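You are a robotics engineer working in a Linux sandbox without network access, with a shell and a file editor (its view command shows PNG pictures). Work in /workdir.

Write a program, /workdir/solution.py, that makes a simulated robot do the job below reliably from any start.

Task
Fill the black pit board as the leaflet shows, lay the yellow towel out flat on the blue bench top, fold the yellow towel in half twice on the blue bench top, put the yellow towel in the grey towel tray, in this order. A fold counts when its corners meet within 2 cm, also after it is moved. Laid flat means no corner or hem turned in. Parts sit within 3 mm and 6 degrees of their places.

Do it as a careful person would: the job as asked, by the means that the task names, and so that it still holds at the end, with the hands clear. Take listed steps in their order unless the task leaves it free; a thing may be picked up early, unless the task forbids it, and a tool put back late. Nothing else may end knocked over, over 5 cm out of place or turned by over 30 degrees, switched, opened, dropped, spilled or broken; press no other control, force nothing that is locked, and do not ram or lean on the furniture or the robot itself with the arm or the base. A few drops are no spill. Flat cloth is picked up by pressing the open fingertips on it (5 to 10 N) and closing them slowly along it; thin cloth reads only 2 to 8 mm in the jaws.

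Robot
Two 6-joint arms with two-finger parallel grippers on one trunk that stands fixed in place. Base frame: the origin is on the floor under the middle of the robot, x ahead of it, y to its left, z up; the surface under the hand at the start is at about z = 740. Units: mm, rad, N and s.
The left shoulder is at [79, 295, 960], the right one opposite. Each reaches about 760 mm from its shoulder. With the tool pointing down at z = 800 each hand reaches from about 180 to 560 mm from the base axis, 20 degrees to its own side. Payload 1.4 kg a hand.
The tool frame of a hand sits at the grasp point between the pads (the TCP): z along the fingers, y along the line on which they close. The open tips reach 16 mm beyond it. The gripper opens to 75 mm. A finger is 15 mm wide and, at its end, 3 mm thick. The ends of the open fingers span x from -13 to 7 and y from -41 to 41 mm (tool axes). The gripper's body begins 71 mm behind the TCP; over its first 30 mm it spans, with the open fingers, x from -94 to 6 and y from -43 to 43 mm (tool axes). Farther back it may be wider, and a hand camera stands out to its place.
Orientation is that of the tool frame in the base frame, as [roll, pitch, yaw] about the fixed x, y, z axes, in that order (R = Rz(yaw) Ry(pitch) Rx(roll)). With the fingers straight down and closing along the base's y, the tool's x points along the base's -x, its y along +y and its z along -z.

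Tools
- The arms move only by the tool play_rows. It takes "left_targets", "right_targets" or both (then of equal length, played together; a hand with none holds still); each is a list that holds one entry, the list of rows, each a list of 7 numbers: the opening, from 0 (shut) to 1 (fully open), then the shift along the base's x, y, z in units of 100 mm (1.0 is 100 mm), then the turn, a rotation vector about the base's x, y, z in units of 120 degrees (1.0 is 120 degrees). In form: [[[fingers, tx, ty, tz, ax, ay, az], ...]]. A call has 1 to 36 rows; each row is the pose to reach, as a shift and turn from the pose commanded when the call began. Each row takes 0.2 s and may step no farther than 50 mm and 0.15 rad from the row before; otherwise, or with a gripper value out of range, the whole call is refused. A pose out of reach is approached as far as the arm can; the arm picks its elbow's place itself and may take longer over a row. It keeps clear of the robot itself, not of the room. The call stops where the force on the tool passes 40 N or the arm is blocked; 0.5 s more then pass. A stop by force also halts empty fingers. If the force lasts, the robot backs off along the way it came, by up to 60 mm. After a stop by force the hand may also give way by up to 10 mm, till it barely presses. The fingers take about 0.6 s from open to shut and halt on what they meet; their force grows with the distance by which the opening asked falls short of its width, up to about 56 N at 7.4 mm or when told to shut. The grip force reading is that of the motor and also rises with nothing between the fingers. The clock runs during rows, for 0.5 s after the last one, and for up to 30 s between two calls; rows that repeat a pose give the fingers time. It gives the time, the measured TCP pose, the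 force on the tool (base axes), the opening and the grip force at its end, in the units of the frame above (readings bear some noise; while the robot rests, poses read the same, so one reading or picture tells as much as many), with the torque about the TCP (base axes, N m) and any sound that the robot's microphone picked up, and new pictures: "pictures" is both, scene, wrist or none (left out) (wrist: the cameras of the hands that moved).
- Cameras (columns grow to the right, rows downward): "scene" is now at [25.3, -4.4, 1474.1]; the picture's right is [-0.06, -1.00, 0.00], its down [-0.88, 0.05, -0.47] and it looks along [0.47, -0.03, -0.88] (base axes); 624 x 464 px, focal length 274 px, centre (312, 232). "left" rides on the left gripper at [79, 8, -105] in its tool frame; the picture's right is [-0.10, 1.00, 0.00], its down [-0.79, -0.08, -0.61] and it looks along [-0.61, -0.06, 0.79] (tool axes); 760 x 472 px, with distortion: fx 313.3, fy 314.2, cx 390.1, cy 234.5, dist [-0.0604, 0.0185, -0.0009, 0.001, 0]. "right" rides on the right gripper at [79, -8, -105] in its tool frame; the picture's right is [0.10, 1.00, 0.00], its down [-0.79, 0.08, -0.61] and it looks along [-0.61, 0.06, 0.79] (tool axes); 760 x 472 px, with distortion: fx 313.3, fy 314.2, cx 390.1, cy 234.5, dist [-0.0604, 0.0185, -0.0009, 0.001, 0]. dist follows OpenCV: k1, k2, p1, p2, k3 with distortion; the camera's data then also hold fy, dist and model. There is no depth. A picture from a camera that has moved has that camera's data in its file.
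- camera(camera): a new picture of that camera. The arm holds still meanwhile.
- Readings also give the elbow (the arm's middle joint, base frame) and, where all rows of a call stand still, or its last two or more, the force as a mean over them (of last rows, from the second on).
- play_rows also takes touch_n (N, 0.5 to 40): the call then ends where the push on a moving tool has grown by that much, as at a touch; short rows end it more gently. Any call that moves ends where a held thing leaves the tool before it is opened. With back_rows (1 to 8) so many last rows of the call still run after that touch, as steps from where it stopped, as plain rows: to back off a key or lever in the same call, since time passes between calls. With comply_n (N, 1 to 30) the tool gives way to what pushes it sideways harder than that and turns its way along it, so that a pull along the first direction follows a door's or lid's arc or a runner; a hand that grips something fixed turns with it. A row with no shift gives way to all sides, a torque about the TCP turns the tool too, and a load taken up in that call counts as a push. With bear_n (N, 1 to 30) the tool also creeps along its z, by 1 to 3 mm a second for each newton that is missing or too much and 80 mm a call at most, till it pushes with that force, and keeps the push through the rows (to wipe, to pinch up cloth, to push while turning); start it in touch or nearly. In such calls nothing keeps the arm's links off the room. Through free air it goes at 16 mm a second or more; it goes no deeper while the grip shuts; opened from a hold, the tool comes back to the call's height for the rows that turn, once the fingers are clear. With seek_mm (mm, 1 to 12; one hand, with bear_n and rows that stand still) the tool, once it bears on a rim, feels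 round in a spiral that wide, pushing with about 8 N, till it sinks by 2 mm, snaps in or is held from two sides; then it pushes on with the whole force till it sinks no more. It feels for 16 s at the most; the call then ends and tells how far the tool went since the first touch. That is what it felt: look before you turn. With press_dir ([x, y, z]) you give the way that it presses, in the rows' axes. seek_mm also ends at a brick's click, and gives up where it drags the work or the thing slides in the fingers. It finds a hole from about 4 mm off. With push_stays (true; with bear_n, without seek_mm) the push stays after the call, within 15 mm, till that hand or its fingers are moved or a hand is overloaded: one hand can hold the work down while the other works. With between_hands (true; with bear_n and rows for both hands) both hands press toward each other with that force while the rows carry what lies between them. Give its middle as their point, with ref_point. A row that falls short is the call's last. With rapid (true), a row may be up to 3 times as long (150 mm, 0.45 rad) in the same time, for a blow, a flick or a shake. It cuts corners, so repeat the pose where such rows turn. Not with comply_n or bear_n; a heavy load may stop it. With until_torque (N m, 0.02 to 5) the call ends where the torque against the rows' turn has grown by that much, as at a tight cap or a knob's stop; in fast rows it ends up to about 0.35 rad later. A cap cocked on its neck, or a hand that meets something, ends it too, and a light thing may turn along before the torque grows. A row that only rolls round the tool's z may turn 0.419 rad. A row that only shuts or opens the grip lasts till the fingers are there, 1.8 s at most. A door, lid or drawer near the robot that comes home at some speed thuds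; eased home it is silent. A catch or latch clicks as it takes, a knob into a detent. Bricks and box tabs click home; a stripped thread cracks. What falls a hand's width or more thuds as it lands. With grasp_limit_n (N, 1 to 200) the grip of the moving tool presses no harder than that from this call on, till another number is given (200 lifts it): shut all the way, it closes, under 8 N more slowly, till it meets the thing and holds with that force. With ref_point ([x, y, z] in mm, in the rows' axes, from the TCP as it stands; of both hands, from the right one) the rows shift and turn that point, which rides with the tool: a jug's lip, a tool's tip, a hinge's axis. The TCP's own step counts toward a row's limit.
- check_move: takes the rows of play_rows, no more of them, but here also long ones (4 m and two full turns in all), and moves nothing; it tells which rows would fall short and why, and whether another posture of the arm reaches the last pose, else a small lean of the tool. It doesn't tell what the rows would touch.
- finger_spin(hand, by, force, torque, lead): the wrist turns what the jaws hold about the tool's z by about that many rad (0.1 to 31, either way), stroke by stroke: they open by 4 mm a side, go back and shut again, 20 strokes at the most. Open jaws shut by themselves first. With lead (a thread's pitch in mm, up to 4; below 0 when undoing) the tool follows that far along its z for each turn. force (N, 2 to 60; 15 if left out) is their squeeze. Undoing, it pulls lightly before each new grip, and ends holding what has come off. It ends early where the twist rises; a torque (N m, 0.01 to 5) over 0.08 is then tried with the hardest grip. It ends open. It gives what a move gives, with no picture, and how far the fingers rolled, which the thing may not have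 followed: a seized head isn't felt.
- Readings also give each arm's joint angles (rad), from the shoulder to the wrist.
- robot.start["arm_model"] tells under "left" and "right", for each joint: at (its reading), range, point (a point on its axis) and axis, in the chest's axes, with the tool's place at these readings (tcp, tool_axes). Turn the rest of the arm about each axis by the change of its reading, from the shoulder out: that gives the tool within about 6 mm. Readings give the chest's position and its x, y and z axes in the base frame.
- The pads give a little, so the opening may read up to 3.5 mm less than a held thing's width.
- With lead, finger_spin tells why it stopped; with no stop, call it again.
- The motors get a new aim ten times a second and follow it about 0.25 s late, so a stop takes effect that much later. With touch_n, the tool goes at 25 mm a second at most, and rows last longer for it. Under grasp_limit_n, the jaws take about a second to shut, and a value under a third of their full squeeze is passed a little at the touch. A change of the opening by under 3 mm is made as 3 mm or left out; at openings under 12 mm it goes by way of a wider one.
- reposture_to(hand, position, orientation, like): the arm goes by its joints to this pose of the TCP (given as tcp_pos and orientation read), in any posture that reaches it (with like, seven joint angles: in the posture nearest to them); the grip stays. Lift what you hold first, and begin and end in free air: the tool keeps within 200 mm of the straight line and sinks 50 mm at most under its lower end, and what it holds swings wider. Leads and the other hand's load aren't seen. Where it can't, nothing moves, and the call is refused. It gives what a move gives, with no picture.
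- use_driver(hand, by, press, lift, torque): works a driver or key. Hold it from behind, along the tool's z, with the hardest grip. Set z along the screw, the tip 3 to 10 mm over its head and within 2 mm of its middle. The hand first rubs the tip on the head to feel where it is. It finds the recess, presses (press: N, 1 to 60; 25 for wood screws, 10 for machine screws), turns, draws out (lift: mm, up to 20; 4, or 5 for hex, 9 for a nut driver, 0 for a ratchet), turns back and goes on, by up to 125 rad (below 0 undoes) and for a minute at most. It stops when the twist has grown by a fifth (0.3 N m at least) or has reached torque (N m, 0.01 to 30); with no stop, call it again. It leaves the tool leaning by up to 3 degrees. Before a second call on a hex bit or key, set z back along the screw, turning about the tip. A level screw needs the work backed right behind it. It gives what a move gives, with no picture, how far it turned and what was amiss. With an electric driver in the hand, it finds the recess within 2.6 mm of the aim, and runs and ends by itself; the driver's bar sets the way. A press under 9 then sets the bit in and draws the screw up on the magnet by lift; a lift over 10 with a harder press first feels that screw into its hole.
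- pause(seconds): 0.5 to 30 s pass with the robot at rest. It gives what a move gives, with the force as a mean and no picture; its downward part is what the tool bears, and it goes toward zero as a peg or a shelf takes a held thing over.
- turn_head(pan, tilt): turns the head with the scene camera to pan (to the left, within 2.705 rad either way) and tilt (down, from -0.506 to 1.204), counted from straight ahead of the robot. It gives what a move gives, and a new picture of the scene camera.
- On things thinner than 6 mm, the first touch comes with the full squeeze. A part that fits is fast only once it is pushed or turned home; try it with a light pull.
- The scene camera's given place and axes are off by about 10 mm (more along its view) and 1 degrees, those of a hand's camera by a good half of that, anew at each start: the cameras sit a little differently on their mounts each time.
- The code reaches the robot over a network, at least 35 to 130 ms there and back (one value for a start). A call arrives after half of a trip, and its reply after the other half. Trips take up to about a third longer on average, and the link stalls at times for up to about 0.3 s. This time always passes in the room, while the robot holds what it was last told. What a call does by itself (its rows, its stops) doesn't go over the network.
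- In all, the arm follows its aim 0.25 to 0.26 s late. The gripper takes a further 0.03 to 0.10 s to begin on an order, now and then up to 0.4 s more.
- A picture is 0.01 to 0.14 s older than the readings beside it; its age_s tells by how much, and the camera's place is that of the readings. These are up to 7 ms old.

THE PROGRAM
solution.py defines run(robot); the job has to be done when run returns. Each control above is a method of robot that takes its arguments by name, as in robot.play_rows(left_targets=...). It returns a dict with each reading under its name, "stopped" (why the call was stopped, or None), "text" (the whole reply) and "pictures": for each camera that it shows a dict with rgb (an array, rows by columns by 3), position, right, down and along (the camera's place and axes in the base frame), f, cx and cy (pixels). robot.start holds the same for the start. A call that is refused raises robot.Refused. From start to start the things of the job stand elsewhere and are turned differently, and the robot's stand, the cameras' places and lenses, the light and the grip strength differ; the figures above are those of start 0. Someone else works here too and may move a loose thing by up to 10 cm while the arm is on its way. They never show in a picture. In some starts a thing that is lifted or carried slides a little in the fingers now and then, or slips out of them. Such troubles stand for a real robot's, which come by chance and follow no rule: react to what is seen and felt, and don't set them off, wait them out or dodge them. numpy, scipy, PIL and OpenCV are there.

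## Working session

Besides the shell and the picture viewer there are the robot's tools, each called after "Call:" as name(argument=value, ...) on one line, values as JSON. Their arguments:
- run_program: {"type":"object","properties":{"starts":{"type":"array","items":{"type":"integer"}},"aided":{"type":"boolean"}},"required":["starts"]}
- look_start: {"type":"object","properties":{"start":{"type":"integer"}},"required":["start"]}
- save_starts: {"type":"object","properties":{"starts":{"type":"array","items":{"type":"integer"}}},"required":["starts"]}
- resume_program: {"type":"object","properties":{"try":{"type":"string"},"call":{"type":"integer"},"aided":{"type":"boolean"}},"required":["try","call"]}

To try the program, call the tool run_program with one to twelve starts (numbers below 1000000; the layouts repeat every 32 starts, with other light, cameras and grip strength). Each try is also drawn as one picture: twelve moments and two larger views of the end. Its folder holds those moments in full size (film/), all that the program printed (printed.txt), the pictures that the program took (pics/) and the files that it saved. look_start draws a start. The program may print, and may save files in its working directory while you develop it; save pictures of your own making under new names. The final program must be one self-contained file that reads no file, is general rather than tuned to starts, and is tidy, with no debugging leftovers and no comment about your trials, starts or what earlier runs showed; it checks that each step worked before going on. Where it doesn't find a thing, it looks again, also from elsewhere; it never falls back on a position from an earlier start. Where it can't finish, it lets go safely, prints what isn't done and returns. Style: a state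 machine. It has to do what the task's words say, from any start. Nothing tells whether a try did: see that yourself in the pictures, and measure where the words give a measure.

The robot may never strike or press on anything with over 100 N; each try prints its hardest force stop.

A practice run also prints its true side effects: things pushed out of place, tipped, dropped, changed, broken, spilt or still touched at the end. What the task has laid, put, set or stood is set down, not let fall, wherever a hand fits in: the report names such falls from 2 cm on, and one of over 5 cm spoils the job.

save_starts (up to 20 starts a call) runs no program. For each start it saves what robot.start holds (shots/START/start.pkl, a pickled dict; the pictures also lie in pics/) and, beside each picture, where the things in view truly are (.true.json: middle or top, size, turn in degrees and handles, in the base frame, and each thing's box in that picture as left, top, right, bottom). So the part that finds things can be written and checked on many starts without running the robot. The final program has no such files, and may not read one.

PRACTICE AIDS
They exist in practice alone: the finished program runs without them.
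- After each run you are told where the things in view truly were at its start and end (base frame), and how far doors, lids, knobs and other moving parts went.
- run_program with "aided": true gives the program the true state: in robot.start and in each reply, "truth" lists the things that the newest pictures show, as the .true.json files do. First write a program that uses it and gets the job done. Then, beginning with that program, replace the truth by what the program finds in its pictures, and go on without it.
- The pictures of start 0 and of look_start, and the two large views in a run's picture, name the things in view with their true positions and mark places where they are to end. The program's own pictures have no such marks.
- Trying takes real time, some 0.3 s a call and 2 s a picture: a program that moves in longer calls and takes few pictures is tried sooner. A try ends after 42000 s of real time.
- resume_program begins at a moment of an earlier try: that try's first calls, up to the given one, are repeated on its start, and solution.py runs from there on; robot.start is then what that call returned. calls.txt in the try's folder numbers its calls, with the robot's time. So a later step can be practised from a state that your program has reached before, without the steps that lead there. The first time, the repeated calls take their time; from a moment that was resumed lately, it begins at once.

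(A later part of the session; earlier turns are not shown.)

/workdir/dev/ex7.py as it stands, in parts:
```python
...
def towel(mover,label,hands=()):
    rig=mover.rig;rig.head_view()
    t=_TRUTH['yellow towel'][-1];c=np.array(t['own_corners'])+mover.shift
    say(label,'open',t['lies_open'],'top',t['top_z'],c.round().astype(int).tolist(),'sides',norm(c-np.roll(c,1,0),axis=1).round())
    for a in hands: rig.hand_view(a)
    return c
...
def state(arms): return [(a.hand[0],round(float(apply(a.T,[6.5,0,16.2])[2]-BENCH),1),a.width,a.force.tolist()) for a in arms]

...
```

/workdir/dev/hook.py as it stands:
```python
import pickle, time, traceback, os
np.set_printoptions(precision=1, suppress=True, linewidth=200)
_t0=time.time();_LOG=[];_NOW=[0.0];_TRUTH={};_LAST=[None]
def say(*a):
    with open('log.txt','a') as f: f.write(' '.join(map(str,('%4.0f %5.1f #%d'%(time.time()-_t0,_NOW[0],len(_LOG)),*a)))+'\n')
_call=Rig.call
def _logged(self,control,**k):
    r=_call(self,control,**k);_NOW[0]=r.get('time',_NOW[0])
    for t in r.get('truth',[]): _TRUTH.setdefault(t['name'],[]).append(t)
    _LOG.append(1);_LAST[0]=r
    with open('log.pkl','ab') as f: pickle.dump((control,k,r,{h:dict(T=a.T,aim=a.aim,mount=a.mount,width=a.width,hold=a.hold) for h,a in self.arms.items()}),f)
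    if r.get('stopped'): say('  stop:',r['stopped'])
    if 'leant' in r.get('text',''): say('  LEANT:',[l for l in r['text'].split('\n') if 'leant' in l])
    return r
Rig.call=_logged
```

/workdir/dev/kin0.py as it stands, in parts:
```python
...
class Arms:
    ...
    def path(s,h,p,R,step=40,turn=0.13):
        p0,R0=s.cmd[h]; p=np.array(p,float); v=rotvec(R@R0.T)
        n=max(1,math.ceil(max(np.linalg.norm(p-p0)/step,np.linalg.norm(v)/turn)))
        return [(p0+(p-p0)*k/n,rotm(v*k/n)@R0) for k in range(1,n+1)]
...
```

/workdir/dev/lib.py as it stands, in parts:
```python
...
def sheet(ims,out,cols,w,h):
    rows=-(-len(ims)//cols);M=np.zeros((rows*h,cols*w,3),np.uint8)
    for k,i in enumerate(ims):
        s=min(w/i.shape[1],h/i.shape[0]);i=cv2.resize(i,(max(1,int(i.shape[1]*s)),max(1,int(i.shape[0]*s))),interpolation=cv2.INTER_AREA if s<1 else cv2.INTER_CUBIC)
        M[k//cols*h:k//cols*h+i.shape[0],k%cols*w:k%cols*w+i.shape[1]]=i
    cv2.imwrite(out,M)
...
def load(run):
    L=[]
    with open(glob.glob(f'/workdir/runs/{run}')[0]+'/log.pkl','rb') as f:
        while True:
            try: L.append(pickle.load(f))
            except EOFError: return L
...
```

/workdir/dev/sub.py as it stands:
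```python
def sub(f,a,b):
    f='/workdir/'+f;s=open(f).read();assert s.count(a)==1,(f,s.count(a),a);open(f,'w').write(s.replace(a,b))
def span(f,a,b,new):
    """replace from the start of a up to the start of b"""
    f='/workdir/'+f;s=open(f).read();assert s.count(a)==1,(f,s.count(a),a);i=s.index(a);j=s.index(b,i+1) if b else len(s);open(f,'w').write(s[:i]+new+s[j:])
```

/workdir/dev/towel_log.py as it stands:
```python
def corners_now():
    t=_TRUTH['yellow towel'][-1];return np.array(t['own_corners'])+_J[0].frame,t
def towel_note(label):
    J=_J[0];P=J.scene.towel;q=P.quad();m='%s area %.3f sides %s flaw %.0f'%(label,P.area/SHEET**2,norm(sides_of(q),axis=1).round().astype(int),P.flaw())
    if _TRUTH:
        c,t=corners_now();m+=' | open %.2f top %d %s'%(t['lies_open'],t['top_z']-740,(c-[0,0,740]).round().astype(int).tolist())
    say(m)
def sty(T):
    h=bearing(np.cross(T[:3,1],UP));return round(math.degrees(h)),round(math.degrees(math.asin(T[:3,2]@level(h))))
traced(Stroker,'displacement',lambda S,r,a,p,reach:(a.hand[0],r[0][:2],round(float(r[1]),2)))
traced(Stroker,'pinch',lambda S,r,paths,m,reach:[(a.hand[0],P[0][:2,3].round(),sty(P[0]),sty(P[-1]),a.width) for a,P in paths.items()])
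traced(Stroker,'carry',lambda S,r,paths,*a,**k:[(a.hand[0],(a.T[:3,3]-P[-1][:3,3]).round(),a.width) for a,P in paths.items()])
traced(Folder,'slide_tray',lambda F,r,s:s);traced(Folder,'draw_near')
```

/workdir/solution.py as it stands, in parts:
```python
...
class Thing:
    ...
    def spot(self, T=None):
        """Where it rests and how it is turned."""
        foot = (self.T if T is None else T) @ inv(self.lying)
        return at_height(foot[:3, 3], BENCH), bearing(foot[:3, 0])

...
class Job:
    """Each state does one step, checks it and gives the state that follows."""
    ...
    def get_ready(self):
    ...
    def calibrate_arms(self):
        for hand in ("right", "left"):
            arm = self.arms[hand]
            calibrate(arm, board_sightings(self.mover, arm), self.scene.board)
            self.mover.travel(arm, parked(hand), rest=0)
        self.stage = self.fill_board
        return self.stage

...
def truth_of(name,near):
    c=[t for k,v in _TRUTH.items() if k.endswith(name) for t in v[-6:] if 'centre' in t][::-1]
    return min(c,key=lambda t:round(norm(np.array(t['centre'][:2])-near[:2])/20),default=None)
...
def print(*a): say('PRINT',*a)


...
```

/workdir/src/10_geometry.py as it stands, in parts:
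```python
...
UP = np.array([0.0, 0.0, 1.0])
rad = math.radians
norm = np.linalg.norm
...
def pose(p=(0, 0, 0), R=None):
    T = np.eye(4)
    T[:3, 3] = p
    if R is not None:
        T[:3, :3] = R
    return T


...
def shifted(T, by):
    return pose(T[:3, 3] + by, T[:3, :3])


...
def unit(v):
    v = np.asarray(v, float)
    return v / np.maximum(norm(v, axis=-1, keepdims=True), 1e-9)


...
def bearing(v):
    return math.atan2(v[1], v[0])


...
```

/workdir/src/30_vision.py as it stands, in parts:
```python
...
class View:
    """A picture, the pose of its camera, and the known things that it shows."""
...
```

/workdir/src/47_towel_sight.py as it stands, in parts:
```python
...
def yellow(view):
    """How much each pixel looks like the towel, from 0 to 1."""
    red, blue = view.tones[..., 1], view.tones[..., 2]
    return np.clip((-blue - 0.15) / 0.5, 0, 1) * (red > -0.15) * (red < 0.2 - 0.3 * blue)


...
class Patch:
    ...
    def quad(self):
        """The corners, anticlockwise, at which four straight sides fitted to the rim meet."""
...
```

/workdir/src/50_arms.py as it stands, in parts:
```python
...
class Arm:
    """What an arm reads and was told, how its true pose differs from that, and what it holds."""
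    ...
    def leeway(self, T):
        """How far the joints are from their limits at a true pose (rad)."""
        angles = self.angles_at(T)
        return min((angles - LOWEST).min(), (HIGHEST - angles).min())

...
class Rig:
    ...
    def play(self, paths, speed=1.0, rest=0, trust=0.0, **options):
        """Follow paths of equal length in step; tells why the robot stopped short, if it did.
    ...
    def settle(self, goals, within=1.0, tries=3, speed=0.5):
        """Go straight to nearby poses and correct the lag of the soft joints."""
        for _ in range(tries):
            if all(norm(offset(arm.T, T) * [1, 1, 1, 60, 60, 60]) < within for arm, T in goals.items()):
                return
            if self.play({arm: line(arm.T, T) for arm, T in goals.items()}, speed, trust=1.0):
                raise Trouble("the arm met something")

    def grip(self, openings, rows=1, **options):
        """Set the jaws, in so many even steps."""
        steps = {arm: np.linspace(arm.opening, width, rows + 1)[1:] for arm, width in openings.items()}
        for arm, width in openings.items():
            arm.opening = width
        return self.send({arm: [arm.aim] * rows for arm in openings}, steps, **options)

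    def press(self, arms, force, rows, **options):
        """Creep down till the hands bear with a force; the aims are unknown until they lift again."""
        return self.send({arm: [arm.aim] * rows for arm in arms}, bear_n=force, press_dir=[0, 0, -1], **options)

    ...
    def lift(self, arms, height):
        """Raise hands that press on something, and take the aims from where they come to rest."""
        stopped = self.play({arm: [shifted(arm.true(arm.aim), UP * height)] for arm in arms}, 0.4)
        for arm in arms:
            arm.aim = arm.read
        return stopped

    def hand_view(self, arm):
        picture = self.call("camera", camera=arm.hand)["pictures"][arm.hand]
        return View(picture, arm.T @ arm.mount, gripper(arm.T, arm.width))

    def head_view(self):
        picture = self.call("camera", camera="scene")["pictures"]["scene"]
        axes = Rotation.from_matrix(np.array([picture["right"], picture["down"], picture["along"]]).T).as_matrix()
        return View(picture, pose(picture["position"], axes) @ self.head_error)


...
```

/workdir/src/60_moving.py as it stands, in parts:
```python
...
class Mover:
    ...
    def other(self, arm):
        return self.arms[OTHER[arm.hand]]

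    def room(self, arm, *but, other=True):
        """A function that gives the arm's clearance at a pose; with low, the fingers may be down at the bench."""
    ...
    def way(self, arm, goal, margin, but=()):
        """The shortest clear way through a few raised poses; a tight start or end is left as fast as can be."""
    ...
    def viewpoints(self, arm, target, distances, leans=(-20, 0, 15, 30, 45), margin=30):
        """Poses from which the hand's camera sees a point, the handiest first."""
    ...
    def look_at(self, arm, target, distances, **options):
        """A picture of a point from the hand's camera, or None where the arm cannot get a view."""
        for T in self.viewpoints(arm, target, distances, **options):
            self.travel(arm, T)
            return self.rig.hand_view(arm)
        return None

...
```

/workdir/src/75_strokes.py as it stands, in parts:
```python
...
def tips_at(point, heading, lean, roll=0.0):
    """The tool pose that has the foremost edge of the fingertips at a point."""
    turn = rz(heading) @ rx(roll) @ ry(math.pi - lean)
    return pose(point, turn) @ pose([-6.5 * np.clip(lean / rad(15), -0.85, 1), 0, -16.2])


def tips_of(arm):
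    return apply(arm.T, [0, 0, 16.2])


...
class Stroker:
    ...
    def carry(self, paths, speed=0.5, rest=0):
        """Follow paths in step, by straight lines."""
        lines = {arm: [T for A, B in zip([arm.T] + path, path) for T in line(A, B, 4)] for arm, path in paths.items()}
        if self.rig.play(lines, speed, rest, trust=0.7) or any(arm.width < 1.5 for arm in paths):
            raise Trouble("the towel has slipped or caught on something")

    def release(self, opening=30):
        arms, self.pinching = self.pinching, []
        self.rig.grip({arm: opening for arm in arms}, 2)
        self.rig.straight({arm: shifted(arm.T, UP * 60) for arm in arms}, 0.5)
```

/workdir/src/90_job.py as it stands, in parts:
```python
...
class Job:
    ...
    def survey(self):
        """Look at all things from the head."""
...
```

```bash
cd /workdir; cat dev/build.sh dev/lib.py dev/show.sh dev/pics.py dev/sub.py; cut -c1-260 runs/016_start1/log.txt | tail -32; ls runs/016_start1; tail -5 runs/016_start1/calls.txt
```

```text
#!/bin/bash
# build.sh [dev files...] : concatenates src (+ dev additions) into solution.py
cd /workdir
python - "$@" <<'P'
import glob,sys
parts=[open(f).read().strip('\n') for f in sorted(glob.glob('src/[0-9]*.py'))+sys.argv[1:]]
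open('solution.py','w').write('\n\n\n'.join(parts)+'\n')
compile(open('solution.py').read(),'solution.py','exec')
P
import glob, pickle, json, time, os, sys
for _f in sorted(glob.glob('/workdir/src/[0-9]*.py')):
    exec(compile(open(_f).read(), _f, 'exec'))
np.set_printoptions(precision=2, suppress=True, linewidth=170)
def given(pic): return pose(pic['position'], Rotation.from_matrix(np.array([pic['right'],pic['down'],pic['along']]).T).as_matrix())
def read_pose(d,h): return pose(d[h+'_tcp_pos'],Rotation.from_euler('xyz',d[h+'_orientation']).as_matrix())
def draw(view, fits, scale=2, crop=True):
    im=cv2.resize(view.rgb[...,::-1].astype(np.uint8),None,fx=scale,fy=scale,interpolation=cv2.INTER_CUBIC); allp=[]
    for f in fits:
        for v,o,uv,cl in f.edges:
            if v is not view: continue
            pr=v.project(apply(f.T,o.points)); ok=(abs(((pr-uv)*o.normal).sum(1))<1.2)&(cl>0); allp.append(pr)
            for p,k in zip(pr,ok): cv2.circle(im,tuple(np.round(((p+.5)*scale-.5)*4).astype(int).tolist()),4,(0,255,0) if k else (255,0,255),-1,cv2.LINE_AA,2)
    if crop and allp and len(np.vstack(allp)):
        a=np.vstack(allp);lo=np.maximum((a.min(0)-15)*scale,0).astype(int);hi=((a.max(0)+15)*scale).astype(int);im=im[lo[1]:hi[1],lo[0]:hi[0]]
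    return im[::-1,::-1].copy() if view.size[0]==760 else im
def sheet(ims,out,cols,w,h):
    rows=-(-len(ims)//cols);M=np.zeros((rows*h,cols*w,3),np.uint8)
    for k,i in enumerate(ims):
        s=min(w/i.shape[1],h/i.shape[0]);i=cv2.resize(i,(max(1,int(i.shape[1]*s)),max(1,int(i.shape[0]*s))),interpolation=cv2.INTER_AREA if s<1 else cv2.INTER_CUBIC)
        M[k//cols*h:k//cols*h+i.shape[0],k%cols*w:k%cols*w+i.shape[1]]=i
    cv2.imwrite(out,M)
def hull_dist(view,solid_pts,T,uv_flat):
    l=apply(inv(view.T)@T,solid_pts);f=l[:,:2]/l[:,2:]*view.focal[0]
    r=cv2.convexHull(f.astype(np.float32),returnPoints=False).ravel();a=f[r];n=unit(np.roll(a,-1,0)-a)[:,::-1]*[1,-1]
    return (uv_flat@n.T-(a*n).sum(1)).max(1)
def flat_of(view,uv):
    l=view.rays(uv)@view.T[:3,:3];return l[:,:2]/l[:,2:]*view.focal[0]
def finger_solids(w): return [Solid(p.points+[0,s*w/2,0],BLACK) for s in (1,-1) for p in FINGERS[s]]+PALM
def mount_of(h,pics):
    """camera pose in the tool frame from pictures of equal opening"""
    V=[View(p,CAMERA_MOUNT[h]) for p,w in pics];S=finger_solids(pics[0][1])
    G=[pose(-CAMERA_MOUNT[h][:3,2]*d) for d in range(-30,36,5)]
    T0=max((slide(v,S,G,50,behind=ANY_BACKDROP)[0] for v in V[:3]),key=lambda a:a[0])[1]
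    f=Fit(V,S,pose(T0[:3,3]),[8,8,10,.3,.3,.3],prior=np.eye(4),reaches=(12,8,5,3,2),behind=ANY_BACKDROP)
    return inv(f.T)@CAMERA_MOUNT[h],f
def load(run):
    L=[]
    with open(glob.glob(f'/workdir/runs/{run}')[0]+'/log.pkl','rb') as f:
        while True:
            try: L.append(pickle.load(f))
            except EOFError: return L
def track(run,h,lo,hi):
    """integrated command vs reading"""
    L=load(run);s=int(run.split('start')[1])%32;C=None
    for n,(c,k,r,st) in enumerate(L,1):
        if h+'_tcp_pos' not in r: continue
        rd=read_pose(r,h)
        if C is None: C=read_pose(pickle.load(open(f'/workdir/shots/{s}/start.pkl','rb')),h)
        rows=k.get(h+'_targets',[[]])[0];step=np.zeros(3)
        if rows: w=np.array(rows[-1]);step=w[1:4]*100;C=pose(C[:3,3]+step,rotm(w[4:]*rad(120))@C[:3,:3])
        if r.get('stopped'): C=rd
        if lo<=n<=hi: print(n,c[:4],len(rows),'t%.1f'%r['time'],'step',step.round(1),'read',rd[:3,3].round(1),'lag',(rd[:3,3]-C[:3,3]).round(1),'F',r[h+'_ft_force'],'w',r[h+'_gripper_width'],'STOP' if r.get('stopped') else '')
#!/bin/bash
# show.sh RUN [exclude-regex] [width]
sed -E 's/np\.float64\(([^)]*)\)/\1/g; s/array\(//g; s/\]\)/]/g; s/ +/ /g; s/ wheel nut//g; s/\.0([], ])/\1/g' /workdir/runs/$1/log.txt | grep -vE "${2:-^$}" | cut -c1-${3:-170}
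"""pics.py cols run:call ... : the pictures of those (1-based) log entries; run:a-b for a range"""
exec(open('/workdir/dev/lib.py').read())
ims=[];cols=int(sys.argv[1]);C={}
for a in sys.argv[2:]:
    run,n=a.split(':');L=C.setdefault(run,None) or load(run);C[run]=L;lo,hi=(n.split('-')*2)[:2] if '-' in n else (n,n)
    for k in range(int(lo),int(hi)+1):
        for name,p in L[k-1][2].get('pictures',{}).items():
            im=p['rgb'][...,::-1];im=(im if name=='scene' else im[::-1,::-1]).copy();cv2.putText(im,f'{run[-3:]} #{k} {name}',(4,22),0,.8,(0,255,255),2);ims.append(im)
W=1600//cols;sheet(ims,'/workdir/tmp/a.png',cols,W,int(W*.62));print(len(ims))
def sub(f,a,b):
    f='/workdir/'+f;s=open(f).read();assert s.count(a)==1,(f,s.count(a),a);open(f,'w').write(s.replace(a,b))
def span(f,a,b,new):
    """replace from the start of a up to the start of b"""
    f='/workdir/'+f;s=open(f).read();assert s.count(a)==1,(f,s.count(a),a);i=s.index(a);j=s.index(b,i+1) if b else len(s);open(f,'w').write(s[:i]+new+s[j:])
 590 141.3 #90   stop: stopped in row 1 (right hand): the held thing left the tool; the commanded pose is now the measured one
 611 147.8 #94 look area 0.418 sides [256 187 173 168] flaw 20 | open 0.42 top 53 [[538, 63, 3], [471, -40, 3], [728, -111, 3], [623, 96, 5]]
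 612 147.8 #94 place [455.  40.] 0.0
 628 155.5 #96 displacement ('r', array([-0., -0.]), 0.03)
 717 166.6 #101 pinch [('r', array([491., -49.]), (-15, 25), (-15, 25), 4.0)]
 753 170.0 #102 carry [('r', array([1., 1., 8.]), 4.0)]
 762 172.6 #104 draw_near 
 773 176.8 #106 look area 0.602 sides [304 120 295 312] flaw 32 | open 0.61 top 47 [[528, 111, 8], [335, 151, 3], [458, -107, 3], [693, 63, 4]]
 774 176.8 #106 place [455.  40.] 0.0
 794 187.9 #109 displacement ('l', array([-2.5, -0. ]), 0.02)
 795 187.9 #110 displacement ('r', array([-2.5, -0. ]), 0.01)
 849 194.9 #115 pinch [('l', array([354., 139.]), (-28, 25), (-54, 42), 3.4), ('r', array([464., -85.]), (70, 25), (44, 42), 4.8)]
 905 199.9 #116 carry [('l', array([-7., -3., -2.]), 3.1), ('r', array([-2.,  5.,  2.]), 2.8)]
 968 205.8 #117 carry [('l', array([5., 0., 4.]), 3.0), ('r', array([5., 2., 5.]), 2.5)]
 988 212.2 #121 look area 0.970 sides [291 296 294 285] flaw 7 | open 0.98 top 8 [[603, 196, 6], [310, 188, 5], [314, -101, 4], [607, -101, 4]]
1011 225.9 #125 displacement ('l', array([5. , 2.5]), 0.01)
1012 225.9 #126 displacement ('r', array([-0., -0.]), 0.01)
1051 237.1 #131 pinch [('l', array([461., 144.]), (-88, 15), (-88, 25), 3.5), ('r', array([464., -54.]), (90, 15), (90, 15), 3.6)]
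1101 243.3 #132 carry [('l', array([-1., -1.,  3.]), 3.4), ('r', array([-1.,  0.,  4.]), 3.5)]
1119 249.6 #136 fold1 area 0.490 sides [147 300 143 293] flaw 9 | open 0.49 top 29 [[466, 196, 13], [463, 187, 3], [466, -102, 3], [473, -100, 9]]
1119 249.6 #136 MISS1 M [-1.  0.] 14 [[-7, 2, 6], [-3, 9, 10]] moved [-152. -153.]
1130 256.2 #138 displacement ('l', array([ 2.5, -5. ]), 0.02)
1170 263.1 #143 pinch [('l', array([407.,  47.]), (1, 15), (1, 25), 6.7)]
1227 270.5 #144 carry [('l', array([2., 3., 5.]), 6.7)]
1255 277.1 #148 fold2 area 0.284 sides [154 176 152 156] flaw 11 | open 0.29 top 37 [[500, 32, 15], [480, 48, 3], [485, 41, 3], [501, -6, 3]]
1255 277.1 #148 MISS2 M [ 0. -1.] 58 [[-3, -9, 15], [-19, 11, 3], [35, -8, 3], [-12, 6, 3]] was [[-151, -6, 13], [-142, -3, 3], [145, 1, 9], [147, 8, 3]]
1269 285.7 #151 stow 1.10059528380324
1276 290.3 #153 displacement ('r', array([ 5. , -2.5]), 0.02)
1322 296.9 #158 pinch [('r', array([429., -84.]), (-18, 15), (-6, 35), 8.2)]
1396 303.1 #159 carry [('r', array([4., 1., 9.]), 8.2)]
1423 309.3 #163 tray area 0.312 sides [165 172 168 163] flaw 20 | open 0.28 top 40 [[655, -223, 22], [637, -195, 12], [633, -195, 7], [643, -217, 7]]
1423 309.3 #163 MISS3 39 [  7. -18.   0.]
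calls.txt
film
film.png
log.pkl
log.txt
pics
printed.txt
solution.py
161 305.8 s play_rows
162 309.3 s play_rows
163 309.4 s camera
164 315.0 s play_rows
165 315.1 s camera
```

```bash
cd /workdir; cat > dev/state.py <<'E'
"""state.py RUN : replays the run's get_ready and calibrate_arms offline, writes runs/RUN/state.pkl"""
import sys,os,pickle
run=sys.argv[1];D='/workdir/runs/'+run;s=int(run.split('start')[1])
os.makedirs(f'/workdir/tmp/rp_start{s}',exist_ok=True);os.chdir(f'/workdir/tmp/rp_start{s}')
for f in ('log.pkl','log.txt'):
    if os.path.exists(f): os.remove(f)
src=open(D+'/solution.py').read();exec(src)
F=open(D+'/log.pkl','rb')
class R:
    class Refused(Exception): pass
    start=pickle.load(open(f'/workdir/shots/{s%32}/start.pkl','rb'))
    def __getattr__(self,n):
        def f(**k):
            c,kk,r,_=pickle.load(F);assert c==n,(c,n);return r
        return f
J=Job(R());J.get_ready();J.calibrate_arms();S=J.scene
pickle.dump(dict(arms={h:dict(offsets=a.offsets,sag=a.sag,shift=a.shift,mount=a.mount) for h,a in J.arms.items()},head=J.rig.head_error,bench=S.bench.T,board=S.board.T,frame=(S.board.spot()[0]-truth_of('pit board',S.board.spot()[0])['centre'])*[1,1,0]),open(D+'/state.pkl','wb'))
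print(open('log.txt').read())
E
time python dev/state.py 016_start1; grep calib runs/016_start1/log.txt; sed -n 130,137p runs/016_start1/calls.txt; python dev/pics.py 3 016_start1:136 016_start1:138 016_start1:148-165
```

```text
  68  21.9 #19 calib right [3.6 0.6 2.4 0.9 2.7 7.5] [0.5 3.9 3.3] [580.9 337.4 740. ] []
 116  43.1 #32 calib left [4.5 4.9 3.6 4.7 4.1 3.6] [3.5 0.2 2.3] [580.9 337.4 740. ] []
130 236.1 s play_rows
131 237.1 s play_rows
132 243.3 s play_rows
133 244.5 s play_rows
134 245.9 s play_rows
135 249.6 s play_rows
136 249.7 s camera
137 256.2 s play_rows
7
real	0m6.517s
user	0m6.409s
sys	0m0.199s
```

View /workdir/tmp/a.png

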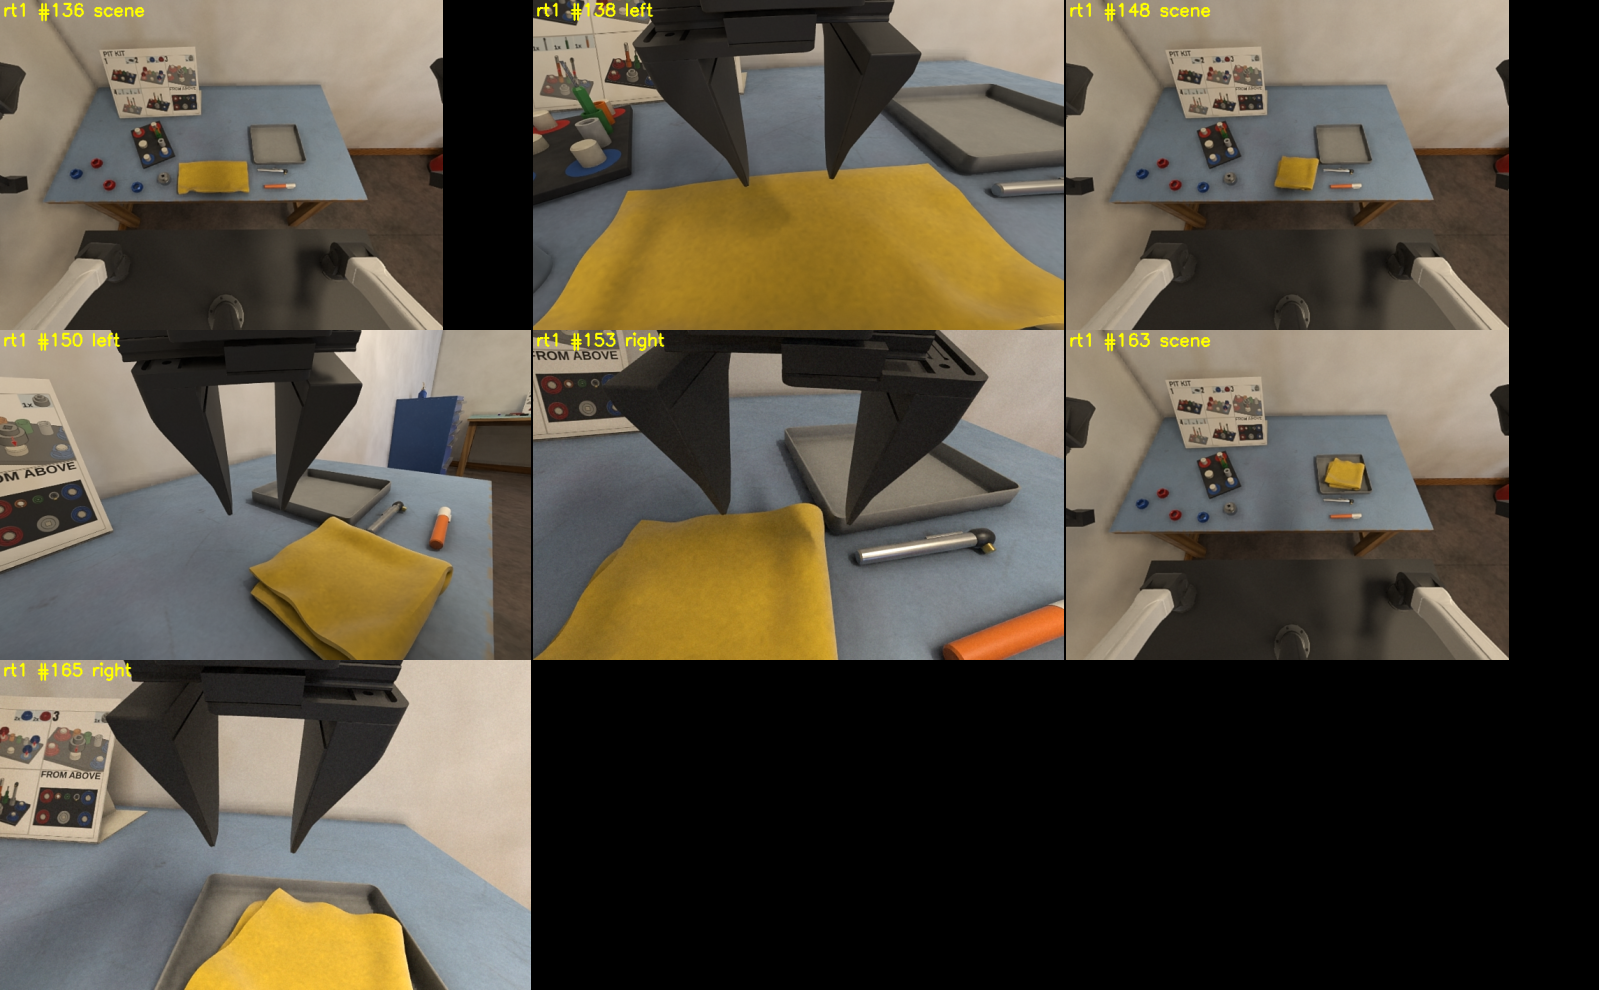

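```bash
cd /workdir; cat > dev/lab.py <<'E'
def run(robot):
  try:
    G=globals();G['robot']=robot
    q=open('/workdir/dev/queue.txt').read().split('\n');open('/workdir/dev/queue.txt','w').write('\n'.join(q[1:]));G['LINE']=q[0]
    exec(compile(open('/workdir/dev/variant.py').read(),'variant','exec'),G)
  except Exception: say(traceback.format_exc())
def restore(run):
    global J,F,S,K,L,R
    st=pickle.load(open(f'/workdir/runs/{run}/state.pkl','rb'));J=Job(robot);F=J.folder;S=J.scene;K=F.stroker;L,R=J.arms['left'],J.arms['right']
    for h,d in st['arms'].items(): J.arms[h].__dict__.update(d);J.arms[h].opening=J.arms[h].width
    J.rig.head_error,S.bench.T,S.board.T,J.frame=st['head'],st['bench'],st['board'],st['frame']
    look('start')
def look(label): J.survey();towel_note(label);return S.towel
E
cat > dev/variant.py <<'E'
def frame2(left):
    """origin at the lead end's free corner; n along the fold's way; u towards the first crease"""
    global O,n,u,B,LEN,WID,ORDER
    q=S.towel.quad();c=corners_now()[0];free=sorted(np.argsort([norm(c-p,axis=1).min() for p in q])[:2],key=lambda k:-q[k,1]*(1 if left else -1))
    O=q[free[0]];n=unit(q[free[1]]-O);LEN=norm(q[free[1]]-O);u=np.cross(UP,n);u*=np.sign(u@(q.mean(0)-O));WID=2*u@(q.mean(0)-O);B=np.array([n,u,UP]).T
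    ORDER=sorted(range(4),key=lambda i:(round((c[i]-O)@n/300),c[i,2]*(-1 if (c[i]-O)@n<150 else 1)));say('frame',O,n,u,LEN,WID,rel())
def rel(): return ((corners_now()[0][ORDER]-O)@B).round().astype(int).tolist()
def P(s,t,h): return O+B@[s,t,h]
def gapnow():
    c=corners_now()[0];return 'GAP %.0f flat %.0f'%(cdist(c,c).max(),cdist(c[:,:2],c[:,:2]).max())
def pinch(goals,opening,force=5,shots=False):
    for a,T in goals.items(): a.opening=opening;J.mover.way;J.rig.play({a:J.mover.way(a,shifted(T,UP*45),18,(S.heap,))},rest=1,trust=.5)
    for h in (20,12): J.rig.settle({a:shifted(T,UP*h) for a,T in goals.items()},tries=1)
    K.pinching=list(goals);J.rig.press(goals,force,5);say('pressed',[((tips_of(a)-O)@B).round() for a in goals])
    J.rig.grip({a:0 for a in goals},2,bear_n=force,press_dir=[0,0,-1]);say('shut',[(((tips_of(a)-O)@B).round(),a.width) for a in goals],rel());J.rig.lift(goals,35)
    say('lifted',[(((tips_of(a)-O)@B).round(),a.width) for a in goals],rel())
def go(paths,speed=.4,each=False,rest=0):
    N=len(next(iter(paths.values())))
    for ks in ([[k] for k in range(N)] if each else [range(N)]):
        say('leeway',[[round(a.leeway(p[k]),2) for k in ks] for a,p in paths.items()]) if not each else None
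        K.carry({a:[p[k] for k in ks] for a,p in paths.items()},speed,rest);say(' at',[((tips_of(a)-O)@B).round() for a in paths],rel())
def peek(a,target): J.mover.look_at(a,target,(170,220),leans=(15,30,45))
def finish(opening=30):
    K.release(opening);say('released',rel(),gapnow());look('done');say('RESULT',LINE,rel(),gapnow());peek(L,corners_now()[0].mean(0))
def arc(s0,s1,top,end,ts=(35,70,110,145,180)): return [((s0+s1)/2-(s1-s0)/2*math.cos(t),top*math.sin(t)+end*t/math.pi,t/math.pi) for t in np.radians(ts)]
def X(t=60,s0=12,back=30,opening=50,l0=35,l1=-25,flip=0,top=95,z=7):
    restore('016_start1');frame2(True);hd=bearing(n)+flip*math.pi
    pinch({L:tips_at(P(s0,t,z),hd,rad(l0))},opening)
    go({L:[tips_at(P(s,t,h+z),hd,rad(l0+(l1-l0)*f)) for s,h,f in arc(s0,LEN-back,top,16)]});J.rig.hand_view(R);finish()
def C(t=60,s0=14,back=30,opening=50,lean=20,roll=45,top=95,z=7):
    restore('016_start1');frame2(True);hd=bearing(n)+math.pi/2
    pinch({L:tips_at(P(s0,t,z),hd,rad(lean))},opening)
    go({L:[tips_at(P(s,t,h+z),hd,rad(lean),rad(roll*f)) for s,h,f in arc(s0,LEN-back,top,16)]});finish()
def M(t=74,keys=None,opening=50,lean=15,z=7,each=True):
    restore('016_start1');frame2(True);hd=bearing(n)+math.pi/2
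    pinch({L:tips_at(P(LEN/2,t,z),hd,rad(lean))},opening)
    go({L:[tips_at(P(LEN/2+s,t,h+z),hd,rad(lean+10)) for s,h in keys]},each=each);finish()
exec(LINE)
E
cat > tmp/chk.py <<'E'
exec(open('dev/lib.py').read())
a=Arm('left',pickle.load(open('shots/1/start.pkl','rb')));r=Arm('right',pickle.load(open('shots/1/start.pkl','rb')))
for A in (a,r):
  print(A.hand)
  for y in (185,50,-70):
    print(y,'X hd-90',[round(A.leeway(tips_at([406,y,760],rad(-90),rad(l))),2) for l in (-30,-15,0,15,35)],'X hd90',[round(A.leeway(tips_at([406,y,760],rad(90),rad(l))),2) for l in (-30,-15,0,15,35)],'C',[round(A.leeway(tips_at([406,y,760],0,rad(20),rad(l))),2) for l in (-50,-25,0,25,50)])
print(tips_at([0,0,0],0,0,rad(45))[:3,2])
E
python tmp/chk.py; dev/build.sh dev/hook.py dev/common.py dev/towel_log.py dev/lab.py
```

```text
left
185 X hd-90 [np.float64(0.49), np.float64(0.7), np.float64(0.86), np.float64(0.82), np.float64(0.67)] X hd90 [np.float64(0.52), np.float64(0.4), np.float64(0.29), np.float64(0.16), np.float64(-0.07)] C [np.float64(0.69), np.float64(0.86), np.float64(0.99), np.float64(0.99), np.float64(0.57)]
50 X hd-90 [np.float64(-0.35), np.float64(0.34), np.float64(0.65), np.float64(0.91), np.float64(1.01)] X hd90 [np.float64(0.09), np.float64(0.03), np.float64(-0.05), np.float64(-0.15), np.float64(-0.35)] C [np.float64(0.83), np.float64(1.02), np.float64(1.1), np.float64(0.57), np.float64(-0.44)]
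-70 X hd-90 [np.float64(-1.16), np.float64(-0.74), np.float64(-0.38), np.float64(0.67), np.float64(1.09)] X hd90 [np.float64(-0.2), np.float64(-0.22), np.float64(-0.27), np.float64(-0.35), np.float64(-0.77)] C [np.float64(1.0), np.float64(1.18), np.float64(0.78), np.float64(-0.6), np.float64(-1.33)]
right
185 X hd-90 [np.float64(-0.39), np.float64(-0.39), np.float64(-0.54), np.float64(-0.96), np.float64(-1.65)] X hd90 [np.float64(-2.12), np.float64(-1.61), np.float64(-1.15), np.float64(-0.72), np.float64(0.52)] C [np.float64(-2.37), np.float64(-1.48), np.float64(-0.64), np.float64(0.8), np.float64(0.97)]
50 X hd-90 [np.float64(-0.16), np.float64(-0.18), np.float64(-0.24), np.float64(-0.32), np.float64(-0.64)] X hd90 [np.float64(-1.01), np.float64(-0.61), np.float64(0.28), np.float64(0.73), np.float64(1.08)] C [np.float64(-1.17), np.float64(-0.46), np.float64(0.85), np.float64(1.22), np.float64(0.99)]
-70 X hd-90 [np.float64(0.15), np.float64(0.08), np.float64(-0.01), np.float64(-0.11), np.float64(-0.31)] X hd90 [np.float64(0.02), np.float64(0.41), np.float64(0.69), np.float64(0.93), np.float64(0.99)] C [np.float64(-0.16), np.float64(0.65), np.float64(1.14), np.float64(0.98), np.float64(0.81)]
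[ 0.    0.71 -0.71]
```

```bash
cd /workdir; python - <<'E'
exec(open('dev/sub.py').read())
span('dev/variant.py','def X(','def M(','''def X(t=60,s0=12,back=30,opening=50,l0=15,l1=42,top=95,z=7):
    restore('016_start1');frame2(False);hd=bearing(-n)
    pinch({L:tips_at(P(s0,t,z),hd,rad(l0))},opening)
    go({L:[tips_at(P(s,t,h+z),hd,rad(l0+(l1-l0)*f)) for s,h,f in arc(s0,LEN-back,top,16)]});peek(R,P(LEN-30,t,10));finish()
def C(t=60,s0=14,back=30,opening=50,lean=15,roll=-50,top=95,z=7):
    restore('016_start1');frame2(False);hd=bearing(n)-math.pi/2
    pinch({L:tips_at(P(s0,t,z),hd,rad(lean))},opening)
    go({L:[tips_at(P(s,t,h+z),hd,rad(lean),rad(roll*f)) for s,h,f in arc(s0,LEN-back,top,16)]});peek(R,P(LEN-30,t,10));finish()
''')
sub('dev/variant.py',"def peek(a,target): J.mover.look_at(a,target,(170,220),leans=(15,30,45))","""def peek(a,target):
    o=J.mover.other(a);room=J.mover.room(a)
    for T in J.mover.viewpoints(a,target,(200,260,330),leans=(15,30,45,60)):
        if room(T)>25: J.rig.play({a:J.mover.way(a,T,20)},rest=1,trust=.5);return J.rig.hand_view(a)""")
E
printf 'C()\nX()\n' > dev/queue.txt
```

```text
(no output)
```

Call:
resume_program(try="016_start1", call=135, aided=true)

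```text
start 1: the program ran to its end; ended at 288 s after 17 calls; force stops 0; side effects: none; picture: runs/017_start1/film.png
truly, at the start (base frame, mm): black pit board middle [580.0, 337.0, 763.0], turned -154.0 degrees; red wheel nut middle [366.0, 477.0, 750.0], turned 8.0 degrees; red wheel nut middle [472.0, 564.0, 750.0], turned -87.0 degrees; blue wheel nut middle [356.0, 359.0, 750.0], turned 19.0 degrees; blue wheel nut middle [420.0, 636.0, 750.0], turned 39.0 degrees; wheel nut socket middle [389.0, 247.0, 761.0], turned 28.0 degrees; orange paint marker middle [355.0, -227.0, 747.0], turned 2.0 degrees; green valve tool middle [347.0, -69.0, 746.0], turned 160.0 degrees; tyre pressure tester middle [425.0, -207.0, 747.0], turned -9.0 degrees; yellow towel middle [589.0, -4.0, 759.0], its own corners [[558.0, 65.0, 743.0], [474.0, -20.0, 743.0], [722.0, -113.0, 743.0], [623.0, 96.0, 744.0]], 38% lying open; tray top [567.0, -243.0, 744.0], turned -89.0 degrees; grey towel tray middle [567.0, -243.0, 752.0], turned -89.0 degrees
truly, at the end (base frame, mm): black pit board middle [580.0, 337.0, 763.0], turned -154.0 degrees; red wheel nut middle [366.0, 477.0, 750.0], turned 8.0 degrees; blue wheel nut middle [420.0, 636.0, 750.0], turned 39.0 degrees; wheel nut socket middle [389.0, 247.0, 761.0], turned 28.0 degrees; orange paint marker middle [355.0, -227.0, 747.0], turned 2.0 degrees; green valve tool middle [599.0, 299.0, 800.0], turned 87.0 degrees; tyre pressure tester middle [425.0, -207.0, 747.0], turned -9.0 degrees; yellow towel middle [400.0, 118.0, 754.0], its own corners [[470.0, 179.0, 748.0], [466.0, 174.0, 743.0], [461.0, 192.0, 758.0], [470.0, 207.0, 743.0]], 28% lying open; blue bench top top [648.0, 80.0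, 740.0], turned -90.0 degrees; tray top [567.0, -243.0, 744.0], turned -89.0 degrees
```

```bash
cd /workdir; ls runs | tail -2; dev/show.sh $(ls runs | tail -1) '^$' 230
```

```text
016_start65
017_start1
 894 250.4 #2 start area 0.490 sides [147 300 143 293] flaw 9 | open 0.49 top 29 [[466, 196, 13], [463, 187, 3], [466, -102, 3], [473, -100, 9]]
 894 250.4 #2 frame [ 480.7 -101.8 740. ] [-0. 1. 0.] [-1. -0. 0.] 299.8869426666181 145.21052925357705 [[2, 8, 9], [0, 15, 3], [290, 13, 3], [298, 9, 13]]
 929 261.4 #6 pressed [[14., 54., 9.]]
 955 263.9 #7 shut [([13., 51., 8.], 7.0)] [[-5, 17, 14], [-3, 23, 3], [277, 9, 3], [281, 5, 15]]
 969 264.9 #8 lifted [([18., 56., 24.], 6.2)] [[-1, 22, 29], [4, 29, 15], [277, 9, 3], [281, 5, 15]]
 969 264.9 #8 leeway [[0.79, 1, 1.12, 0.89, 0.69]]
1020 269.8 #9 carry [('l', [ 2., -3., 6.], 5.0)]
1020 269.8 #9 at [[269., 52., 30.]] [[266, 10, 48], [251, 20, 32], [277, 9, 3], [281, 5, 10]]
1089 277.1 #13 released [[309, 4, 3], [295, 13, 18], [276, 9, 3], [281, 5, 8]] GAP 33 flat 33
1102 281.4 #15 done area 0.274 sides [157 166 141 159] flaw 16 | open 0.28 top 56 [[471, 179, 8], [467, 174, 3], [462, 192, 18], [471, 207, 3]]
1102 281.4 #15 RESULT C() [[309, 4, 3], [295, 13, 18], [276, 9, 3], [281, 5, 8]] GAP 33 flat 33
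```

```bash
cd /workdir; python - <<'E'
exec(open('dev/sub.py').read())
span('dev/variant.py','def M(','exec(LINE)','''def M(t=74,keys=((-70,100),(-150,180),(-90,158),(-20,130),(40,95),(85,52),(110,22),(130,14)),opening=50,lean=15,z=7,roll=45,hang=2):
    restore('016_start1');frame2(True);hd=bearing(n)+math.pi/2
    pinch({R:tips_at(P(LEN/2,t,z),hd,rad(lean))},opening)
    path=[tips_at(P(LEN/2+s,t,h+z),hd,rad(lean+10),rad(roll*min(1,(k+1)/2))) for k,(s,h) in enumerate(keys)]
    go({R:path[:hang]},rest=2);J.rig.head_view();go({R:path[hang:hang+2]},each=True);go({R:path[hang+2:]});finish()
''')
E
printf 'M()\nM(t=50,roll=0)\n' > dev/queue.txt
```

```text
(no output)
```

Call:
resume_program(try="016_start1", call=135, aided=true)

```text
start 1: the program ran to its end; ended at 292 s after 19 calls; force stops 0; side effects: none; picture: runs/018_start1/film.png
truly, at the start (base frame, mm): black pit board middle [580.0, 337.0, 763.0], turned -154.0 degrees; red wheel nut middle [366.0, 477.0, 750.0], turned 8.0 degrees; red wheel nut middle [472.0, 564.0, 750.0], turned -87.0 degrees; blue wheel nut middle [356.0, 359.0, 750.0], turned 19.0 degrees; blue wheel nut middle [420.0, 636.0, 750.0], turned 39.0 degrees; wheel nut socket middle [389.0, 247.0, 761.0], turned 28.0 degrees; orange paint marker middle [355.0, -227.0, 747.0], turned 2.0 degrees; green valve tool middle [347.0, -69.0, 746.0], turned 160.0 degrees; tyre pressure tester middle [425.0, -207.0, 747.0], turned -9.0 degrees; yellow towel middle [589.0, -4.0, 759.0], its own corners [[558.0, 65.0, 743.0], [474.0, -20.0, 743.0], [722.0, -113.0, 743.0], [623.0, 96.0, 744.0]], 38% lying open; tray top [567.0, -243.0, 744.0], turned -89.0 degrees; grey towel tray middle [567.0, -243.0,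 752.0], turned -89.0 degrees
truly, at the end (base frame, mm): black pit board middle [580.0, 337.0, 763.0], turned -154.0 degrees; red wheel nut middle [366.0, 477.0, 750.0], turned 8.0 degrees; blue wheel nut middle [356.0, 359.0, 750.0], turned 19.0 degrees; wheel nut socket middle [389.0, 247.0, 761.0], turned 28.0 degrees; orange paint marker middle [355.0, -227.0, 747.0], turned 2.0 degrees; tyre pressure tester middle [425.0, -207.0, 747.0], turned -9.0 degrees; yellow towel middle [419.0, -24.0, 753.0], its own corners [[508.0, 21.0, 759.0], [489.0, 45.0, 744.0], [492.0, 38.0, 743.0], [506.0, 13.0, 743.0]], 28% lying open; blue bench top top [648.0, 80.0, 740.0], turned -90.0 degrees; tray top [567.0, -243.0, 744.0], turned -89.0 degrees; grey towel tray middle [567.0, -243.0, 752.0], turned -89.0 degrees
```

Call:
resume_program(try="016_start1", call=135, aided=true)

```text
start 1: the program ran to its end; ended at 265 s after 8 calls; force stops 0; side effects: pk towel is still touched; picture: runs/019_start1/film.png
truly, at the start (base frame, mm): black pit board middle [580.0, 337.0, 763.0], turned -154.0 degrees; red wheel nut middle [366.0, 477.0, 750.0], turned 8.0 degrees; red wheel nut middle [472.0, 564.0, 750.0], turned -87.0 degrees; blue wheel nut middle [356.0, 359.0, 750.0], turned 19.0 degrees; blue wheel nut middle [420.0, 636.0, 750.0], turned 39.0 degrees; wheel nut socket middle [389.0, 247.0, 761.0], turned 28.0 degrees; orange paint marker middle [355.0, -227.0, 747.0], turned 2.0 degrees; green valve tool middle [347.0, -69.0, 746.0], turned 160.0 degrees; tyre pressure tester middle [425.0, -207.0, 747.0], turned -9.0 degrees; yellow towel middle [589.0, -4.0, 759.0], its own corners [[558.0, 65.0, 743.0], [474.0, -20.0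, 743.0], [722.0, -113.0, 743.0], [623.0, 96.0, 744.0]], 38% lying open; tray top [567.0, -243.0, 744.0], turned -89.0 degrees; grey towel tray middle [567.0, -243.0, 752.0], turned -89.0 degrees
truly, at the end (base frame, mm): black pit board middle [580.0, 337.0, 763.0], turned -154.0 degrees; red wheel nut middle [366.0, 477.0, 750.0], turned 8.0 degrees; red wheel nut middle [472.0, 564.0, 750.0], turned -87.0 degrees; blue wheel nut middle [356.0, 359.0, 750.0], turned 19.0 degrees; blue wheel nut middle [420.0, 636.0, 750.0], turned 39.0 degrees; wheel nut socket middle [389.0, 247.0, 761.0], turned 28.0 degrees; orange paint marker middle [355.0, -227.0, 747.0], turned 2.0 degrees; green valve tool middle [599.0, 299.0, 800.0], turned 87.0 degrees; yellow towel middle [405.0, 39.0, 750.0], its own corners [[484.0, 161.0, 755.0], [478.0, 156.0, 743.0], [475.0, -87.0, 743.0], [483.0, -83.0, 749.0]], 45% lying open; blue bench top top [648.0, 80.0, 740.0], turned -90.0 degrees; tray top [567.0, -243.0, 744.0], turned -89.0 degrees; grey towel tray middle [567.0, -243.0, 752.0], turned -89.0 degrees
```

```bash
cd /workdir; for r in $(ls runs | tail -2); do echo $r; dev/show.sh $r 'start|carry' 230; done
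```

```text
018_start1
 10 250.5 #2 frame [475.3 198. 740. ] [ 0. -1. 0.] [-1. -0. 0.] 299.96806381606933 145.31832290771416 [[1, 9, 13], [10, 13, 3], [299, 15, 3], [298, 8, 9]]
 30 261 #6 pressed [[148., 68., 9.]]
 91 267.6 #7 shut [([147., 65., 8.], 8.9)] [[22, 4, 14], [21, 8, 3], [282, 12, 3], [281, 3, 9]]
 101 268.6 #8 lifted [([152., 70., 22.], 8.6)] [[31, 1, 15], [27, 7, 3], [282, 11, 3], [280, 2, 9]]
 101 268.6 #8 leeway [[1.08, 0.96]]
 138 273 #9 at [[ 3., 67., 185.]] [[-14, -22, 85], [0, 3, 49], [11, 0, 48], [34, 2, 51]]
 154 274.7 #11 at [[ 60., 70., 167.]] [[42, -15, 65], [56, 11, 30], [69, 7, 28], [89, 8, 31]]
 169 276.5 #12 at [[131., 68., 140.]] [[121, -14, 38], [125, 13, 4], [137, 10, 3], [157, 7, 4]]
 169 276.5 #12 leeway [[0.89, 0.79, 0.76, 0.74]]
 190 279.5 #13 at [[280., 65., 31.]] [[177, -30, 19], [153, -12, 4], [160, -15, 3], [185, -28, 3]]
 206 282.1 #15 released [[177, -30, 19], [153, -12, 4], [160, -15, 3], [185, -28, 3]] GAP 36 flat 36
 216 285.7 #17 done area 0.280 sides [156 169 150 155] flaw 15 | open 0.28 top 41 [[509, 21, 19], [490, 45, 4], [493, 38, 3], [507, 13, 3]]
 216 285.7 #17 RESULT M() [[177, -30, 19], [153, -12, 4], [160, -15, 3], [185, -28, 3]] GAP 36 flat 36
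019_start1
 13 250.5 #2 frame [475.3 198. 740. ] [ 0. -1. 0.] [-1. -0. 0.] 299.96806381606933 145.31832290771416 [[1, 9, 13], [10, 13, 3], [299, 15, 3], [298, 8, 9]]
 40 261.3 #6 pressed [[148., 44., 9.]]
 64 263.9 #7 shut [([145., 40., 7.], 7.0)] [[26, -6, 15], [32, -1, 3], [283, 5, 3], [279, -4, 9]]
 78 264.8 #8 lifted [([151., 47., 21.], 7.0)] [[37, -9, 15], [42, -3, 3], [285, 5, 3], [281, -4, 9]]
 78 264.8 #8 leeway [[0.23, -1.01]]
 78 264.8 #8 Traceback (most recent call last):
 File "solution.py", line 2289, in run
 exec(compile(open('/workdir/dev/variant.py').read(),'variant','exec'),G)
 ~~~~^^^^^^^^^^^^^^^^^^^^^^^^^^^^^^^^^^^^^^^^^^^^^^^^^^^^^^^^^^^^^^^^^^^^
 File "variant", line 42, in <module>
 File "<string>", line 1, in <module>
 File "variant", line 41, in M
 File "variant", line 21, in go
 File "solution.py", line 2235, in g
 try: r=f(self,*a,**k)
 ~^^^^^^^^^^^^^
 if self.rig.play(lines, speed, rest, trust=0.7) or any(arm.width < 1.5 for arm in paths):
 ~~~~~~~~~~~~~^^^^^^^^^^^^^^^^^^^^^^^^^^^^^^^
 File "solution.py", line 1039, in play
 raise Trouble("a pose is out of reach")
<run_path>.Trouble: a pose is out of reach
```

```bash
cd /workdir; cat > dev/crops.py <<'E'
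"""crops.py cols run:call ... : like pics.py, cropped round the yellow"""
exec(open('/workdir/dev/lib.py').read())
ims=[];cols=int(sys.argv[1]);C={}
for a in sys.argv[2:]:
    run,n=a.split(':');L=C.setdefault(run,None) or load(run);C[run]=L;lo,hi=(n.split('-')*2)[:2] if '-' in n else (n,n)
    for k in range(int(lo),min(len(L),int(hi))+1):
        for name,p in L[k-1][2].get('pictures',{}).items():
            m=cv2.erode((yellow(View(p,pose()))>.5).astype(np.uint8),np.ones((5,5)));ys,xs=np.nonzero(m);im=p['rgb'][...,::-1]
            if len(ys): im=im[max(0,ys.min()-20):ys.max()+20,max(0,xs.min()-20):xs.max()+20]
            im=(im if name=='scene' else im[::-1,::-1]).copy();s=400/max(im.shape[:2]);im=cv2.resize(im,None,fx=s,fy=s,interpolation=cv2.INTER_CUBIC)
            cv2.putText(im,f'{run[:3]} #{k} {name}',(4,18),0,.6,(255,255,255),2);ims.append(im)
sheet(ims,'/workdir/tmp/a.png',cols,400,340);print(len(ims))
E
python dev/crops.py 4 017_start1:3-30 018_start1:3-30
```

```text
6
```

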